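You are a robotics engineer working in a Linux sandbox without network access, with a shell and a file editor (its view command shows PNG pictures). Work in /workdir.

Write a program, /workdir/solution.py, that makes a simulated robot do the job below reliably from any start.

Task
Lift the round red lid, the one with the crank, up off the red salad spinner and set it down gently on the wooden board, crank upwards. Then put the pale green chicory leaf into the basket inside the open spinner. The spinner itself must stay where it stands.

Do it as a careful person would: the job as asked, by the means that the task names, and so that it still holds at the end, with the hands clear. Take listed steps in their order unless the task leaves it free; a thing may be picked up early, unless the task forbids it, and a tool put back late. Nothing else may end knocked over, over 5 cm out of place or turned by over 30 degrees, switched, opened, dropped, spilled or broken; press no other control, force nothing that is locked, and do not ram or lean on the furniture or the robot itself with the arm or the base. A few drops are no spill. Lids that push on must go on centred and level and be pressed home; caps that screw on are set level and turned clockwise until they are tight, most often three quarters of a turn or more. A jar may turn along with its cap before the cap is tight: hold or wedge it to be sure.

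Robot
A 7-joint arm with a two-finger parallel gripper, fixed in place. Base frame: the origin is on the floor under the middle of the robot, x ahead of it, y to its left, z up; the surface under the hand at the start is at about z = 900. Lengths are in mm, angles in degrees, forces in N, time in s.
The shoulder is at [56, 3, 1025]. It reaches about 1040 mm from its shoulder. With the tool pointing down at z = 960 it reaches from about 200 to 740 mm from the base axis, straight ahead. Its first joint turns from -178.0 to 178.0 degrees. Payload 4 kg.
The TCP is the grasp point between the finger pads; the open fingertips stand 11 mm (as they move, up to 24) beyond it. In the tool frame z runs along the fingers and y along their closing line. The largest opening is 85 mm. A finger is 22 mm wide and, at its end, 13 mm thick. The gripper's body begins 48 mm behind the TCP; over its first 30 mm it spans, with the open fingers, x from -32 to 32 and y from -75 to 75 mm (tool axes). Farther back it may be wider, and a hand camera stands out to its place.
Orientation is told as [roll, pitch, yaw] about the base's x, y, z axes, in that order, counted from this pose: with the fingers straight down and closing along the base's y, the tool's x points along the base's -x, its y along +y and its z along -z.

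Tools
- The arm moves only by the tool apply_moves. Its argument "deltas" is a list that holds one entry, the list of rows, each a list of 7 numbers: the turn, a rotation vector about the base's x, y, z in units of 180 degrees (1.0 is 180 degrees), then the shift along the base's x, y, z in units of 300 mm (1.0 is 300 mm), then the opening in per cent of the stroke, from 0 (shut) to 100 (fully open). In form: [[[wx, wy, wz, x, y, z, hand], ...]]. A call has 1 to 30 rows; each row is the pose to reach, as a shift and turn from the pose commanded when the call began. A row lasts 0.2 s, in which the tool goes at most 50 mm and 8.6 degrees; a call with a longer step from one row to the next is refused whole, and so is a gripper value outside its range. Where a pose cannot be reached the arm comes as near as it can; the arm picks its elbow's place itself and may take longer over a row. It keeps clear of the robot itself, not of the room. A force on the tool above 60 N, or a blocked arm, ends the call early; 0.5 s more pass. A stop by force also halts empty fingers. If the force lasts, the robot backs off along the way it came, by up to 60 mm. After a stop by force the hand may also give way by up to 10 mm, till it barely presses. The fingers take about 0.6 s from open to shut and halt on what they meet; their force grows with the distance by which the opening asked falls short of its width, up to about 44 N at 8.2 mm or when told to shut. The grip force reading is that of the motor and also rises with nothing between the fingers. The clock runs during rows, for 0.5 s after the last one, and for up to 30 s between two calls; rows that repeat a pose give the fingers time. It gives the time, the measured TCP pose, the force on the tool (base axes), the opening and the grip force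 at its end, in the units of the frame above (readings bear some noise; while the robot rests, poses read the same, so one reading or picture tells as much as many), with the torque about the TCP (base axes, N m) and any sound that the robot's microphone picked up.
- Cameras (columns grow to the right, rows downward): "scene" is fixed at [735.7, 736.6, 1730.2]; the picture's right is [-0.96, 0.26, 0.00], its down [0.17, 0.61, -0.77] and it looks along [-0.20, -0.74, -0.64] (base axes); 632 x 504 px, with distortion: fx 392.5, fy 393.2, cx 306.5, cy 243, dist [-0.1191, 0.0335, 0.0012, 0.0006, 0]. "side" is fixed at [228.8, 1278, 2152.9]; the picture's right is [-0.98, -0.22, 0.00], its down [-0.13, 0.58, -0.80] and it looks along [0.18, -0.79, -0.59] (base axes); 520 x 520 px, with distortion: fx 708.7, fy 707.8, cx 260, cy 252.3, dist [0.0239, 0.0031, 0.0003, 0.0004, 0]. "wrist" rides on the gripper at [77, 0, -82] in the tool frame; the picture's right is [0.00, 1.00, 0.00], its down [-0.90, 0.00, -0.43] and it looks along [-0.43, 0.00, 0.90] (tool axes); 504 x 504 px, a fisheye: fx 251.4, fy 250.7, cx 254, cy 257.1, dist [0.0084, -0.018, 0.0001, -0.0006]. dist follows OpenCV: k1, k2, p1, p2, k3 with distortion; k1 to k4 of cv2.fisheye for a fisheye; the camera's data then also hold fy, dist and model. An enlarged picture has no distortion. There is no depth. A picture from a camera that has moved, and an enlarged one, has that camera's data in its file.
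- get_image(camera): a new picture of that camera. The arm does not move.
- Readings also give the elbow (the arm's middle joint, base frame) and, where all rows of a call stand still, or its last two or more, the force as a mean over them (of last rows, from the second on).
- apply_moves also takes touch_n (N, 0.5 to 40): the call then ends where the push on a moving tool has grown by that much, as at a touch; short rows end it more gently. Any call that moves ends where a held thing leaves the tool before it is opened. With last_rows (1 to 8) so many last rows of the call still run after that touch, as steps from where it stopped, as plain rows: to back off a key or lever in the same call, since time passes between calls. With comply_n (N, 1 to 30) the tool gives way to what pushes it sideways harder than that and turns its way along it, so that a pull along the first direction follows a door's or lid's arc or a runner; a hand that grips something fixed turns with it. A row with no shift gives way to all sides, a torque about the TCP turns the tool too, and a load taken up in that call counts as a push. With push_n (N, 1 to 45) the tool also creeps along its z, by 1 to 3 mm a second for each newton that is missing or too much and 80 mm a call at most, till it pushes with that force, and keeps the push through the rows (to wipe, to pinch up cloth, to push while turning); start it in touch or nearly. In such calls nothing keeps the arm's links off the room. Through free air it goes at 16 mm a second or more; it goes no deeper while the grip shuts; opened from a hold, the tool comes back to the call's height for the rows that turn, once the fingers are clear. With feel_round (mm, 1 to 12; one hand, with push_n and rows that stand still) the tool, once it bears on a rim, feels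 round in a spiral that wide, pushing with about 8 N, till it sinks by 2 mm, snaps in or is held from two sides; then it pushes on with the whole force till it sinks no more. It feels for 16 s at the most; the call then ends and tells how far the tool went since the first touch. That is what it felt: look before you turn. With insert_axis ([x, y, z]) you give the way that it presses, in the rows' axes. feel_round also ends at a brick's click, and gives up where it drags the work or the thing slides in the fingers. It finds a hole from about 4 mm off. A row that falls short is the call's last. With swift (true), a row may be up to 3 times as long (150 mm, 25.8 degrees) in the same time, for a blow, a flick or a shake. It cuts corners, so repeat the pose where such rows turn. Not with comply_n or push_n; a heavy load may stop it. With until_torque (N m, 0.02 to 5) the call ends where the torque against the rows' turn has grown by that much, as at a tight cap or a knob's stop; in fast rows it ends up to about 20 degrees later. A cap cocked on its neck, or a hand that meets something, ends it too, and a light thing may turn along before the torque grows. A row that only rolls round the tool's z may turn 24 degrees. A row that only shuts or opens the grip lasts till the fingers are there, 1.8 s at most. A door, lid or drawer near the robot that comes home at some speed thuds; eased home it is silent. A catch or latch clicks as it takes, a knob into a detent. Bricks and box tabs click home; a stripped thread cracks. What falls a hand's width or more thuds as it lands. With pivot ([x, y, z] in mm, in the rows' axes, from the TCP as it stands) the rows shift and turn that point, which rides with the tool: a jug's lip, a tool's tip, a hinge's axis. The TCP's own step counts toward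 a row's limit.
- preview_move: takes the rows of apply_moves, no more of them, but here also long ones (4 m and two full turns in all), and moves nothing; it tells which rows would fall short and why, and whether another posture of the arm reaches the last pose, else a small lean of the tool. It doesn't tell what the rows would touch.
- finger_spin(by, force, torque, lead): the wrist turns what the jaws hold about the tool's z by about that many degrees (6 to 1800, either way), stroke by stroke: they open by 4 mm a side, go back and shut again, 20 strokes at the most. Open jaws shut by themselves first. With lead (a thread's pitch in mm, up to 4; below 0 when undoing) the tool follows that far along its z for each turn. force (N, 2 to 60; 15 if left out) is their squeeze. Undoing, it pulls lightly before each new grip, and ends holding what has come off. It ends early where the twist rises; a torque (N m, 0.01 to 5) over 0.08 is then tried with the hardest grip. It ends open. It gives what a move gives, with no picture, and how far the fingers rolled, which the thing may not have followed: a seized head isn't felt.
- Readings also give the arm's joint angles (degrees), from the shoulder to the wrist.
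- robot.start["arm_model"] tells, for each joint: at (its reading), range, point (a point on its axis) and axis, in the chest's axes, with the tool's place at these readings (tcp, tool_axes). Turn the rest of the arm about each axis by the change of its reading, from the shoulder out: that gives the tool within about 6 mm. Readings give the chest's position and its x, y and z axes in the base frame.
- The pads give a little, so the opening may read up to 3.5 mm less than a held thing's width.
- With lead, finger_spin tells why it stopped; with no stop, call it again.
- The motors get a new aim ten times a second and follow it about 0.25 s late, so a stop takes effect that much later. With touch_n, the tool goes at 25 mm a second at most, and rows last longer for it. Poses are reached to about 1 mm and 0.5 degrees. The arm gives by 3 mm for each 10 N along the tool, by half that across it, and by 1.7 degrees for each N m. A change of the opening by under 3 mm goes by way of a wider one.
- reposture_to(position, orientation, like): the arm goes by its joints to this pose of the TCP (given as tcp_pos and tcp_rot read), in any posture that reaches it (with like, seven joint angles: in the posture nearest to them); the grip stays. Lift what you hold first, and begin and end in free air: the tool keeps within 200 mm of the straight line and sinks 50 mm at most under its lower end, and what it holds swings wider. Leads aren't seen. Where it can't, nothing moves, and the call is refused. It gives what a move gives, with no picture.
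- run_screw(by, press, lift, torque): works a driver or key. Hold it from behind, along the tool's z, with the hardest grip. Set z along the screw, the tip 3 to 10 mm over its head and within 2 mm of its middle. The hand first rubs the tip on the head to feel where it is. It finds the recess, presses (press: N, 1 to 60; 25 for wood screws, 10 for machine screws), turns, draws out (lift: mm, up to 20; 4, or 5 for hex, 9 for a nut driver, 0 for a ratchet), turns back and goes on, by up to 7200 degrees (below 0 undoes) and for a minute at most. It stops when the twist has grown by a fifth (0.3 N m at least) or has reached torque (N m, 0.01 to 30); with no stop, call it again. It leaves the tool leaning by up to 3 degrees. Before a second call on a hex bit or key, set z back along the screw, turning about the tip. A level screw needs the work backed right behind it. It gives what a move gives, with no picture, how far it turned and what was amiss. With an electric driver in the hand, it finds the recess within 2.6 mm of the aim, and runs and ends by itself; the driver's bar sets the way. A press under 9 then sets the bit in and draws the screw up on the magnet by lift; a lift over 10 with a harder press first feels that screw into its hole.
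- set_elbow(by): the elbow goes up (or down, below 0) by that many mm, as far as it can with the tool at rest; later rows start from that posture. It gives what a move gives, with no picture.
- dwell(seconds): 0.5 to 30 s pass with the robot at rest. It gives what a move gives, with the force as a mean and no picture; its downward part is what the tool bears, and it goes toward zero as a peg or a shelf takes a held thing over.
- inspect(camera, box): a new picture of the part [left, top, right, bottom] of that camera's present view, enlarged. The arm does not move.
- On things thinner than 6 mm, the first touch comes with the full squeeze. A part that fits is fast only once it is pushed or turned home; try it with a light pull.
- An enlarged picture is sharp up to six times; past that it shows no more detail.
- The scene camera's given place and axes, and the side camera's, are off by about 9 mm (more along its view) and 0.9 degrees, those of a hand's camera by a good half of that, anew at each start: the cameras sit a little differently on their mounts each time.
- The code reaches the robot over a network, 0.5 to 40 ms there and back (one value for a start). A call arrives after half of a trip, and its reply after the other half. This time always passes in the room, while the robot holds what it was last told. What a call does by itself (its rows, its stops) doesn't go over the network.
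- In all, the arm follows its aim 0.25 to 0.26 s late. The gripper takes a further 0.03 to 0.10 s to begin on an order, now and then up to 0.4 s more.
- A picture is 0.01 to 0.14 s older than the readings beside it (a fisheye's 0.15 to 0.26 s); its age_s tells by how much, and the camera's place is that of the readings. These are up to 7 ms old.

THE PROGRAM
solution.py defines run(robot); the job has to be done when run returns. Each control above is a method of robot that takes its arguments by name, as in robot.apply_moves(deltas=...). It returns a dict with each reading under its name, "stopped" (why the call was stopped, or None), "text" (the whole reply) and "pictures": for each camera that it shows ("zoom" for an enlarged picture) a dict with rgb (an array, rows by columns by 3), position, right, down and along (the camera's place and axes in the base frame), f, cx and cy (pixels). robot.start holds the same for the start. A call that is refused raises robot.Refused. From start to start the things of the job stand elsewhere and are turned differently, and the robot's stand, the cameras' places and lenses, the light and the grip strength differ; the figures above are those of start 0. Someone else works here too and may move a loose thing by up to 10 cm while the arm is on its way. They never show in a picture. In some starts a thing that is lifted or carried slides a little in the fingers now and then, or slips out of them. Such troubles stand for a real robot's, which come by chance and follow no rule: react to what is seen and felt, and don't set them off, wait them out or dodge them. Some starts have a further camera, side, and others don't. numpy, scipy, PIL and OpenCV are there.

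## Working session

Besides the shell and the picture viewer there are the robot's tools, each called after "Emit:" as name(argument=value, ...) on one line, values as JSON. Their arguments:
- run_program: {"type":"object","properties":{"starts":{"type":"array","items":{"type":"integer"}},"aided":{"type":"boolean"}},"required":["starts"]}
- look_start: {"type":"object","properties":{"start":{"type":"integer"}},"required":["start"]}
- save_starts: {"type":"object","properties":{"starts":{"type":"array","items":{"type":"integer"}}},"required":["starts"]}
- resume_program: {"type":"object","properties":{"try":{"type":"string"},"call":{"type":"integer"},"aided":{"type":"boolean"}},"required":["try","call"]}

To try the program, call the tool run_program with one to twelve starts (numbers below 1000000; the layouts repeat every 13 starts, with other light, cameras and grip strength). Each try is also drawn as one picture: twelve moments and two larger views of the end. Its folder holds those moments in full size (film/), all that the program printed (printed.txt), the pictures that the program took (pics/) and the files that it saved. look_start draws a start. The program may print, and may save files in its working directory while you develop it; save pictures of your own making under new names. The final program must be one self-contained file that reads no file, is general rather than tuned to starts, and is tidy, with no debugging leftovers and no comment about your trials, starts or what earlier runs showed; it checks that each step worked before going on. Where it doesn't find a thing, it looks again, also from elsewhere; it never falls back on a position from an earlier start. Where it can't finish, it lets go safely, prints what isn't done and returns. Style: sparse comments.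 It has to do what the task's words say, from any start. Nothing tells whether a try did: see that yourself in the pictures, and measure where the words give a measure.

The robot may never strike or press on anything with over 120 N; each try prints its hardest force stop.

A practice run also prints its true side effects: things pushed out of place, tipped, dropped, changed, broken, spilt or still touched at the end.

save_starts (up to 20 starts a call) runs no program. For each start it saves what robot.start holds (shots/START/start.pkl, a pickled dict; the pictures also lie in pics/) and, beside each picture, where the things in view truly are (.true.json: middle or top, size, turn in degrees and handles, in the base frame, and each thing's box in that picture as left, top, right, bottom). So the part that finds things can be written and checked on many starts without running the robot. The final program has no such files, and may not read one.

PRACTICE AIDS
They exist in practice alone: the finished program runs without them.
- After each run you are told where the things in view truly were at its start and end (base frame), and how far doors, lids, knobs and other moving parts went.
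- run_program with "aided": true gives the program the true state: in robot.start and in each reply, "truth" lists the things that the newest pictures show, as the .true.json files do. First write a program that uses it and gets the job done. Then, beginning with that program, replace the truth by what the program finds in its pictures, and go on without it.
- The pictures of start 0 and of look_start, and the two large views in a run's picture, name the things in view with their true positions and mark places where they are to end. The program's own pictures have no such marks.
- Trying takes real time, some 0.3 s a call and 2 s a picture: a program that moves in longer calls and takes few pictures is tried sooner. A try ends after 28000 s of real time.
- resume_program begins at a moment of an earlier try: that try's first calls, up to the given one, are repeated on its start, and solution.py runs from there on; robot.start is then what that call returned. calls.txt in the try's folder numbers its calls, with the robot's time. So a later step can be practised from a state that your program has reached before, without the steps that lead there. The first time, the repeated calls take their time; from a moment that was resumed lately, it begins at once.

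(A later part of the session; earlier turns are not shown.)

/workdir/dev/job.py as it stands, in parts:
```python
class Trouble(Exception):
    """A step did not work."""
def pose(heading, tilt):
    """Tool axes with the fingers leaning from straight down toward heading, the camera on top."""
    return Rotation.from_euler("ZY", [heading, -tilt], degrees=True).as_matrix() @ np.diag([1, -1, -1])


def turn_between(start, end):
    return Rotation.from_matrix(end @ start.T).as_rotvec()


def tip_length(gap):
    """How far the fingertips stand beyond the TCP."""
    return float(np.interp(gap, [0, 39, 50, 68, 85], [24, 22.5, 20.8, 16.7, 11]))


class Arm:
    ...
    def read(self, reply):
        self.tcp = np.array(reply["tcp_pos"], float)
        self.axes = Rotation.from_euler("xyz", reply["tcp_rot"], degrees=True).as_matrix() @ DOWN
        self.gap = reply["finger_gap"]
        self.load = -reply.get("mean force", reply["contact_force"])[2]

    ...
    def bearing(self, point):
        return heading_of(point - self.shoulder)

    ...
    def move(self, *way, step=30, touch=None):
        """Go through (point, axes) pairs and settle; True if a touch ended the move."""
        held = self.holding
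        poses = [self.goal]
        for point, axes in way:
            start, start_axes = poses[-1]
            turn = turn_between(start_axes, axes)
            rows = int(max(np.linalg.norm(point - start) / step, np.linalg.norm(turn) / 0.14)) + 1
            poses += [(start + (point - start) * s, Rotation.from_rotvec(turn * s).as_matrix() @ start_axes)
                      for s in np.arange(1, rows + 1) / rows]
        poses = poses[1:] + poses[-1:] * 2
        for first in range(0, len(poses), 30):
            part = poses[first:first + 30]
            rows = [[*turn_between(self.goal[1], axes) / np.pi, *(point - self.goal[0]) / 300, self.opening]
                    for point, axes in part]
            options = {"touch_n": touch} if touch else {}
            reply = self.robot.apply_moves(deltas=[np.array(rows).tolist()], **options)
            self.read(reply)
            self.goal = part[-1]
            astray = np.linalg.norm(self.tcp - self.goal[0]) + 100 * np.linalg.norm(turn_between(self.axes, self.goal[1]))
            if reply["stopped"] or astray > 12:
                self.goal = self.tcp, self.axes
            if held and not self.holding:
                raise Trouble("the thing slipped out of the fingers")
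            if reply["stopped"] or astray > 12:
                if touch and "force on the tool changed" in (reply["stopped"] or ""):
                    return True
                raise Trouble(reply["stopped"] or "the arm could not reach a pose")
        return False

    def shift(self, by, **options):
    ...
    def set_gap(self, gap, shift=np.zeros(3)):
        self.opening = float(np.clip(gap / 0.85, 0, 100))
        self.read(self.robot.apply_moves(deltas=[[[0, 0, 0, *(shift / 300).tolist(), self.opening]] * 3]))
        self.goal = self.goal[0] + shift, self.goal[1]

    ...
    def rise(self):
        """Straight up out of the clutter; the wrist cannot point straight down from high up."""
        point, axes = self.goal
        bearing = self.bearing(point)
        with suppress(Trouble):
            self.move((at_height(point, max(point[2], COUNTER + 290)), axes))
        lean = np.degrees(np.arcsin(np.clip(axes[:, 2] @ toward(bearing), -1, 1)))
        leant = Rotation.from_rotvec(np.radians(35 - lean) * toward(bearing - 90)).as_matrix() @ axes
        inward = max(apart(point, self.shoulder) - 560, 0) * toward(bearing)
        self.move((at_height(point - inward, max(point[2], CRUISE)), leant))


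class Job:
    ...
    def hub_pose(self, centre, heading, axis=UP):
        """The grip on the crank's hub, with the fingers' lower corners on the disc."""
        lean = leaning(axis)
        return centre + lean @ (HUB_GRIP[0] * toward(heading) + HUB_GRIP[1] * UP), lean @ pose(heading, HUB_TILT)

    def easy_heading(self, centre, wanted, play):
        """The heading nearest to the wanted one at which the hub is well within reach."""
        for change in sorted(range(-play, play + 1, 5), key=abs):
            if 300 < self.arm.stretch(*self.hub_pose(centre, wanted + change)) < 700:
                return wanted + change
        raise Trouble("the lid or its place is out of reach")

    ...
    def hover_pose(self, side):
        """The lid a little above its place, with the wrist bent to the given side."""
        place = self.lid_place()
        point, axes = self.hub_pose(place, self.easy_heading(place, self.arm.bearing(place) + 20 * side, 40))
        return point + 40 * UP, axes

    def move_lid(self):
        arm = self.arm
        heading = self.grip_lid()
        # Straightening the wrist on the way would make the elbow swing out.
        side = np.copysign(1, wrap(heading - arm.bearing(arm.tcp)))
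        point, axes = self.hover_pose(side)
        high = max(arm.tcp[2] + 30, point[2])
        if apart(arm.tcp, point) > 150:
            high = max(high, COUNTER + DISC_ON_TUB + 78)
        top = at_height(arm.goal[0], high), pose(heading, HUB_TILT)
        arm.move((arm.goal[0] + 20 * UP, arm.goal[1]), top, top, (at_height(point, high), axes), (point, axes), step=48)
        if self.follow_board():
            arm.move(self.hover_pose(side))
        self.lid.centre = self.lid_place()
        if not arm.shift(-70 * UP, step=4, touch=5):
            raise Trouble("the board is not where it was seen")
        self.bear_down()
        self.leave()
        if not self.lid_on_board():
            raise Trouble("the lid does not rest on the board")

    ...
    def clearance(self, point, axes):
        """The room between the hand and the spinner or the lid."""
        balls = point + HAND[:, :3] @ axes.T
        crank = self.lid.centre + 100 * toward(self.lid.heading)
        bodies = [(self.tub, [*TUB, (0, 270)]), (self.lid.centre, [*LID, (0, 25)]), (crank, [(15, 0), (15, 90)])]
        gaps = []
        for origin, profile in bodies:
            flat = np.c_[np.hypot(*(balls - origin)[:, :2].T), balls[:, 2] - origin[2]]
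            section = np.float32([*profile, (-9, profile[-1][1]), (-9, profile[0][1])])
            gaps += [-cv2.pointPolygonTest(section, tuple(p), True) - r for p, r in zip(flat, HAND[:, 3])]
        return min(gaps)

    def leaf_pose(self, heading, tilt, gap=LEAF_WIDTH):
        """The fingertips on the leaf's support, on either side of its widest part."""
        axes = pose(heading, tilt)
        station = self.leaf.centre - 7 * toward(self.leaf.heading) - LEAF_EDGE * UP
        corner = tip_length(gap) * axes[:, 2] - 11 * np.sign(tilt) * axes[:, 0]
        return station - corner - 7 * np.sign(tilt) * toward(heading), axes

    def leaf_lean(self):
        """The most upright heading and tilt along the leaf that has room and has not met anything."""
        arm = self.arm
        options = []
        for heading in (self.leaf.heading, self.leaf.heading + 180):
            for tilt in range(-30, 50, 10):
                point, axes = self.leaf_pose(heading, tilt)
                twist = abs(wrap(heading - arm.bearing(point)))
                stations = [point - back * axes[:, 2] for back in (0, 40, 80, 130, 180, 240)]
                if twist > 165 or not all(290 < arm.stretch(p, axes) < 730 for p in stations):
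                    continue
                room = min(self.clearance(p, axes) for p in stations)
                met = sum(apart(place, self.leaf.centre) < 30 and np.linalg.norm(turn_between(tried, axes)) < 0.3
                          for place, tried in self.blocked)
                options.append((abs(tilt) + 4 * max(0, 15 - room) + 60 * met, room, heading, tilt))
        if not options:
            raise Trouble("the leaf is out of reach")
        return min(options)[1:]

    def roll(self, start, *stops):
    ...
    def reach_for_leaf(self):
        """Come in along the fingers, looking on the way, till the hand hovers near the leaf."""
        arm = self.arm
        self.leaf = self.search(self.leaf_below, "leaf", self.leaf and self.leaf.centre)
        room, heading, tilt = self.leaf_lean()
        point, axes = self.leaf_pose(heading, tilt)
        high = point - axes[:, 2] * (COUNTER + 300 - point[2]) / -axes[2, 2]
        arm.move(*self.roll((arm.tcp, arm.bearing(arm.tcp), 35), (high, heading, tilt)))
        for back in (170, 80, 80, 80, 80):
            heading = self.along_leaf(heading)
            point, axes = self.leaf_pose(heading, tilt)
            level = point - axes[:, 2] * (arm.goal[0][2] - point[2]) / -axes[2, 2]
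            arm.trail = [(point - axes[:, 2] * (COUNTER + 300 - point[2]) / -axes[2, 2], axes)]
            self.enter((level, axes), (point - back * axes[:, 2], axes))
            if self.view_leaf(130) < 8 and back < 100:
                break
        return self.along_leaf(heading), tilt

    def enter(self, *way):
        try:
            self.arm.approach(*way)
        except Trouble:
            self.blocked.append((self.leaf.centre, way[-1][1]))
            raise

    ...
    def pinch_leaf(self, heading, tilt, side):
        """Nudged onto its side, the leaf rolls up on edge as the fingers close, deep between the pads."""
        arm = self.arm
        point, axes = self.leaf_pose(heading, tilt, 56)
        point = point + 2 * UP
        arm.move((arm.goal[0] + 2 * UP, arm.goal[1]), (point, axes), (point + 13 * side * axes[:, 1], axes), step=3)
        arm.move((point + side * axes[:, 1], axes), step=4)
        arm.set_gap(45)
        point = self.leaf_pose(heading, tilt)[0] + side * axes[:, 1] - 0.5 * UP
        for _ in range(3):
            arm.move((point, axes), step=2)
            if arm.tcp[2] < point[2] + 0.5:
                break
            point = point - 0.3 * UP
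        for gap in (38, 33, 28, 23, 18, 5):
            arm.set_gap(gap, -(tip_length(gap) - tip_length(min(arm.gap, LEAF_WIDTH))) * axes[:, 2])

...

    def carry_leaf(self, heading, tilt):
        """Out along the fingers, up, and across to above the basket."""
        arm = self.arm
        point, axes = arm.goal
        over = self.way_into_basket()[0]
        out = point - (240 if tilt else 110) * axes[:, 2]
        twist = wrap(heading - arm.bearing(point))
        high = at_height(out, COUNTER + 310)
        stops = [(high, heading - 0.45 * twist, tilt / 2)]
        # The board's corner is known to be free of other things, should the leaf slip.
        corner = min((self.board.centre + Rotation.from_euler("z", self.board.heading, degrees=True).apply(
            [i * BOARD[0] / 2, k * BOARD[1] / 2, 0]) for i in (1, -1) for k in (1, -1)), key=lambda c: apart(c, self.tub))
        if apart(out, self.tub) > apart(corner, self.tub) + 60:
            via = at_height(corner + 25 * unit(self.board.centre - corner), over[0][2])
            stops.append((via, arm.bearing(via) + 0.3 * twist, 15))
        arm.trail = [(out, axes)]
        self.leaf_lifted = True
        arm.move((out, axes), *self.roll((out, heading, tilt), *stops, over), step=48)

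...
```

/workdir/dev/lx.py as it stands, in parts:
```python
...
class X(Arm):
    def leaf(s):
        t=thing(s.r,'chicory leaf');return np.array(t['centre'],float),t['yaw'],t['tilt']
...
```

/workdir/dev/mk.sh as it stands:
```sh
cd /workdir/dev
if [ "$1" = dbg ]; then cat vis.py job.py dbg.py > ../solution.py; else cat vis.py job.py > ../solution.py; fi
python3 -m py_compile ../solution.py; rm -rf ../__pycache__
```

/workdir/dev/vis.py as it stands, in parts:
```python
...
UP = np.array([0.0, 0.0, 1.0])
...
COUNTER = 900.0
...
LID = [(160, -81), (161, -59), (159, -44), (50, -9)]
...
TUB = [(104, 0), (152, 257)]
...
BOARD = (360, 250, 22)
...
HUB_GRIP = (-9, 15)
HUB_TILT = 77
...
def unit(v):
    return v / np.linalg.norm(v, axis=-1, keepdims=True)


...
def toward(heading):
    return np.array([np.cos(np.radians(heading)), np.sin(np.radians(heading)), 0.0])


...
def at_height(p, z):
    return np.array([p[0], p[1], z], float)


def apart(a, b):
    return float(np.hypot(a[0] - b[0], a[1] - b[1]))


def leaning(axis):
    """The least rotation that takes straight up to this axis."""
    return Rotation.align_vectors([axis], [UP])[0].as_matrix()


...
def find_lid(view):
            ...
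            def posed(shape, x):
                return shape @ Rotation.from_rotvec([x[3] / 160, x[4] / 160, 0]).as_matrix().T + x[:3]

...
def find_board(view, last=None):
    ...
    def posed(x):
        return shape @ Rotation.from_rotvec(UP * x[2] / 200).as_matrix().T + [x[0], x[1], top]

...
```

```bash
cd /workdir; python3 - <<'E'
p='dev/job.py';s=open(p).read()
def rep(a,b):
    global s
    assert s.count(a)==1,(s.count(a),a)
    s=s.replace(a,b)
rep('''            astray = np.linalg.norm(self.tcp - self.goal[0]) + 100 * np.linalg.norm(turn_between(self.axes, self.goal[1]))
            if reply["stopped"] or astray > 12:
                self.goal = self.tcp, self.axes
            if held and not self.holding:
                raise Trouble("the thing slipped out of the fingers")
            if reply["stopped"] or astray > 12:
                if touch and "force on the tool changed" in (reply["stopped"] or ""):
                    return True
                raise Trouble(reply["stopped"] or "the arm could not reach a pose")
        return False
''','''            stop = reply["stopped"]
            astray = np.linalg.norm(self.tcp - self.goal[0]) + 100 * angle_between(self.axes, self.goal[1])
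            if not stop and astray > 12:
                stop = "the arm could not reach a pose"
            if stop:
                self.goal = self.tcp, self.axes
            if held and not self.holding:
                raise Trouble("the thing slipped out of the fingers")
            if stop and touch and "force on the tool changed" in stop:
                return True
            if stop:
                raise Trouble(stop)
        return False
''')
rep('''def tip_length(gap):''','''def angle_between(start, end):
    return np.linalg.norm(turn_between(start, end))


def drawn_back(point, axes, z):
    """The pose reached by going back along the fingers to a height."""
    return point + axes[:, 2] * (z - point[2]) / axes[2, 2], axes


def tip_length(gap):''')
rep('''        self.read(self.robot.apply_moves(deltas=[[[0, 0, 0, *(shift / 300).tolist(), self.opening]] * 3]))
''','''        row = [0, 0, 0, *(shift / 300).tolist(), self.opening]
        self.read(self.robot.apply_moves(deltas=[[row] * 3]))
''')
rep('''        leant = Rotation.from_rotvec(np.radians(35 - lean) * toward(bearing - 90)).as_matrix() @ axes
''','''        leant = turned(np.radians(35 - lean) * toward(bearing - 90)) @ axes
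''')
rep('''            poses += [(start + (point - start) * s, Rotation.from_rotvec(turn * s).as_matrix() @ start_axes)
''','''            poses += [(start + (point - start) * s, turned(turn * s) @ start_axes)
''')
rep('''        return centre + lean @ (HUB_GRIP[0] * toward(heading) + HUB_GRIP[1] * UP), lean @ pose(heading, HUB_TILT)
''','''        offset = HUB_GRIP[0] * toward(heading) + HUB_GRIP[1] * UP
        return centre + lean @ offset, lean @ pose(heading, HUB_TILT)
''')
rep('''        point, axes = self.hub_pose(place, self.easy_heading(place, self.arm.bearing(place) + 20 * side, 40))
        return point + 40 * UP, axes
''','''        heading = self.easy_heading(place, self.arm.bearing(place) + 20 * side, 40)
        return self.hub_pose(place + 40 * UP, heading)
''')
rep('''        arm.move((arm.goal[0] + 20 * UP, arm.goal[1]), top, top, (at_height(point, high), axes), (point, axes), step=48)
''','''        lifted = arm.goal[0] + 20 * UP, arm.goal[1]
        arm.move(lifted, top, top, (at_height(point, high), axes), (point, axes), step=48)
''')
rep('''        bodies = [(self.tub, [*TUB, (0, 270)]), (self.lid.centre, [*LID, (0, 25)]), (crank, [(15, 0), (15, 90)])]
''','''        bodies = [(self.tub, [*TUB, (0, 270)]), (self.lid.centre, [*LID, (0, 25)]),
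                  (crank, [(15, 0), (15, 90)])]
''')
rep('''                met = sum(apart(place, self.leaf.centre) < 30 and np.linalg.norm(turn_between(tried, axes)) < 0.3
''','''                met = sum(apart(place, self.leaf.centre) < 30 and angle_between(tried, axes) < 0.3
''')
rep('''        return min(options)[1:]
''','''        return min(options)[1:]
''')
rep('''options.append((abs(tilt) + 4 * max(0, 15 - room) + 60 * met, room, heading, tilt))''','''options.append((abs(tilt) + 4 * max(0, 15 - room) + 60 * met, room, heading, tilt))''')
rep('''        room, heading, tilt = self.leaf_lean()
        point, axes = self.leaf_pose(heading, tilt)
        high = point - axes[:, 2] * (COUNTER + 300 - point[2]) / -axes[2, 2]
''','''        room, heading, tilt = self.leaf_lean()
        high = drawn_back(*self.leaf_pose(heading, tilt), COUNTER + 300)[0]
''')
rep('''            level = point - axes[:, 2] * (arm.goal[0][2] - point[2]) / -axes[2, 2]
            arm.trail = [(point - axes[:, 2] * (COUNTER + 300 - point[2]) / -axes[2, 2], axes)]
            self.enter((level, axes), (point - back * axes[:, 2], axes))
''','''            arm.trail = [drawn_back(point, axes, COUNTER + 300)]
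            self.enter(drawn_back(point, axes, arm.goal[0][2]), (point - back * axes[:, 2], axes))
''')
rep('''        arm.move((arm.goal[0] + 2 * UP, arm.goal[1]), (point, axes), (point + 13 * side * axes[:, 1], axes), step=3)
''','''        nudge = point + 13 * side * axes[:, 1]
        arm.move((arm.goal[0] + 2 * UP, arm.goal[1]), (point, axes), (nudge, axes), step=3)
''')
rep('''        corner = min((self.board.centre + Rotation.from_euler("z", self.board.heading, degrees=True).apply(
            [i * BOARD[0] / 2, k * BOARD[1] / 2, 0]) for i in (1, -1) for k in (1, -1)), key=lambda c: apart(c, self.tub))
        if apart(out, self.tub) > apart(corner, self.tub) + 60:
            via = at_height(corner + 25 * unit(self.board.centre - corner), over[0][2])
            stops.append((via, arm.bearing(via) + 0.3 * twist, 15))
''','''        via = at_height(self.board_corner(self.tub), over[0][2])
        if apart(out, self.tub) > apart(via, self.tub) + 35:
            stops.append((via, arm.bearing(via) + 0.3 * twist, 15))
''')
rep('''    def carry_leaf(self, heading, tilt):''','''    def board_corner(self, near):
        """A point just inside the board's nearest corner."""
        corner = self.board.centre
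        for turn, side in ((0, BOARD[0]), (90, BOARD[1])):
            way = toward(self.board.heading + turn)
            corner = corner + way * np.copysign(side / 2 - 18, way @ (near - corner))
        return corner

    def carry_leaf(self, heading, tilt):''')
open(p,'w').write(s)
p='dev/vis.py';s=open(p).read()
rep('''def leaning(axis):''','''def turned(rotation_vector):
    return Rotation.from_rotvec(rotation_vector).as_matrix()


def leaning(axis):''')
rep('''shape @ Rotation.from_rotvec([x[3] / 160, x[4] / 160, 0]).as_matrix().T + x[:3]''','''shape @ turned([x[3] / 160, x[4] / 160, 0]).T + x[:3]''')
rep('''shape @ Rotation.from_rotvec(UP * x[2] / 200).as_matrix().T + [x[0], x[1], top]''','''shape @ turned(UP * x[2] / 200).T + [x[0], x[1], top]''')
open(p,'w').write(s)
E
grep -n "room" dev/job.py; sh dev/mk.sh; awk 'length>110{print FILENAME": "FNR": "length}' solution.py; wc -l solution.py; python3 -m pyflakes solution.py 2>&1 | head
```

```text
309:        """The room between the hand and the spinner or the lid."""
329:        """The most upright heading and tilt along the leaf that has room and has not met anything."""
339:                room = min(self.clearance(p, axes) for p in stations)
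342:                options.append((abs(tilt) + 4 * max(0, 15 - room) + 60 * met, room, heading, tilt))
370:        room, heading, tilt = self.leaf_lean()
907 solution.py
python3.13: No module named pyflakes
```

```bash
cd /workdir; python3 - <<'E'
p='dev/job.py';s=open(p).read()
def rep(a,b):
    global s
    assert s.count(a)==1,(s.count(a),a)
    s=s.replace(a,b)
rep("options.append((abs(tilt) + 4 * max(0, 15 - room) + 60 * met, room, heading, tilt))","options.append((abs(tilt) + 4 * max(0, 15 - room) + 60 * met + twist / 100, heading, tilt))")
rep("room, heading, tilt = self.leaf_lean()","heading, tilt = self.leaf_lean()")
open(p,'w').write(s)
E
sh dev/mk.sh; awk 'length>110{print FILENAME": "FNR": "length}' solution.py; cp solution.py dev/final_a.py
```

```text
(no output)
```

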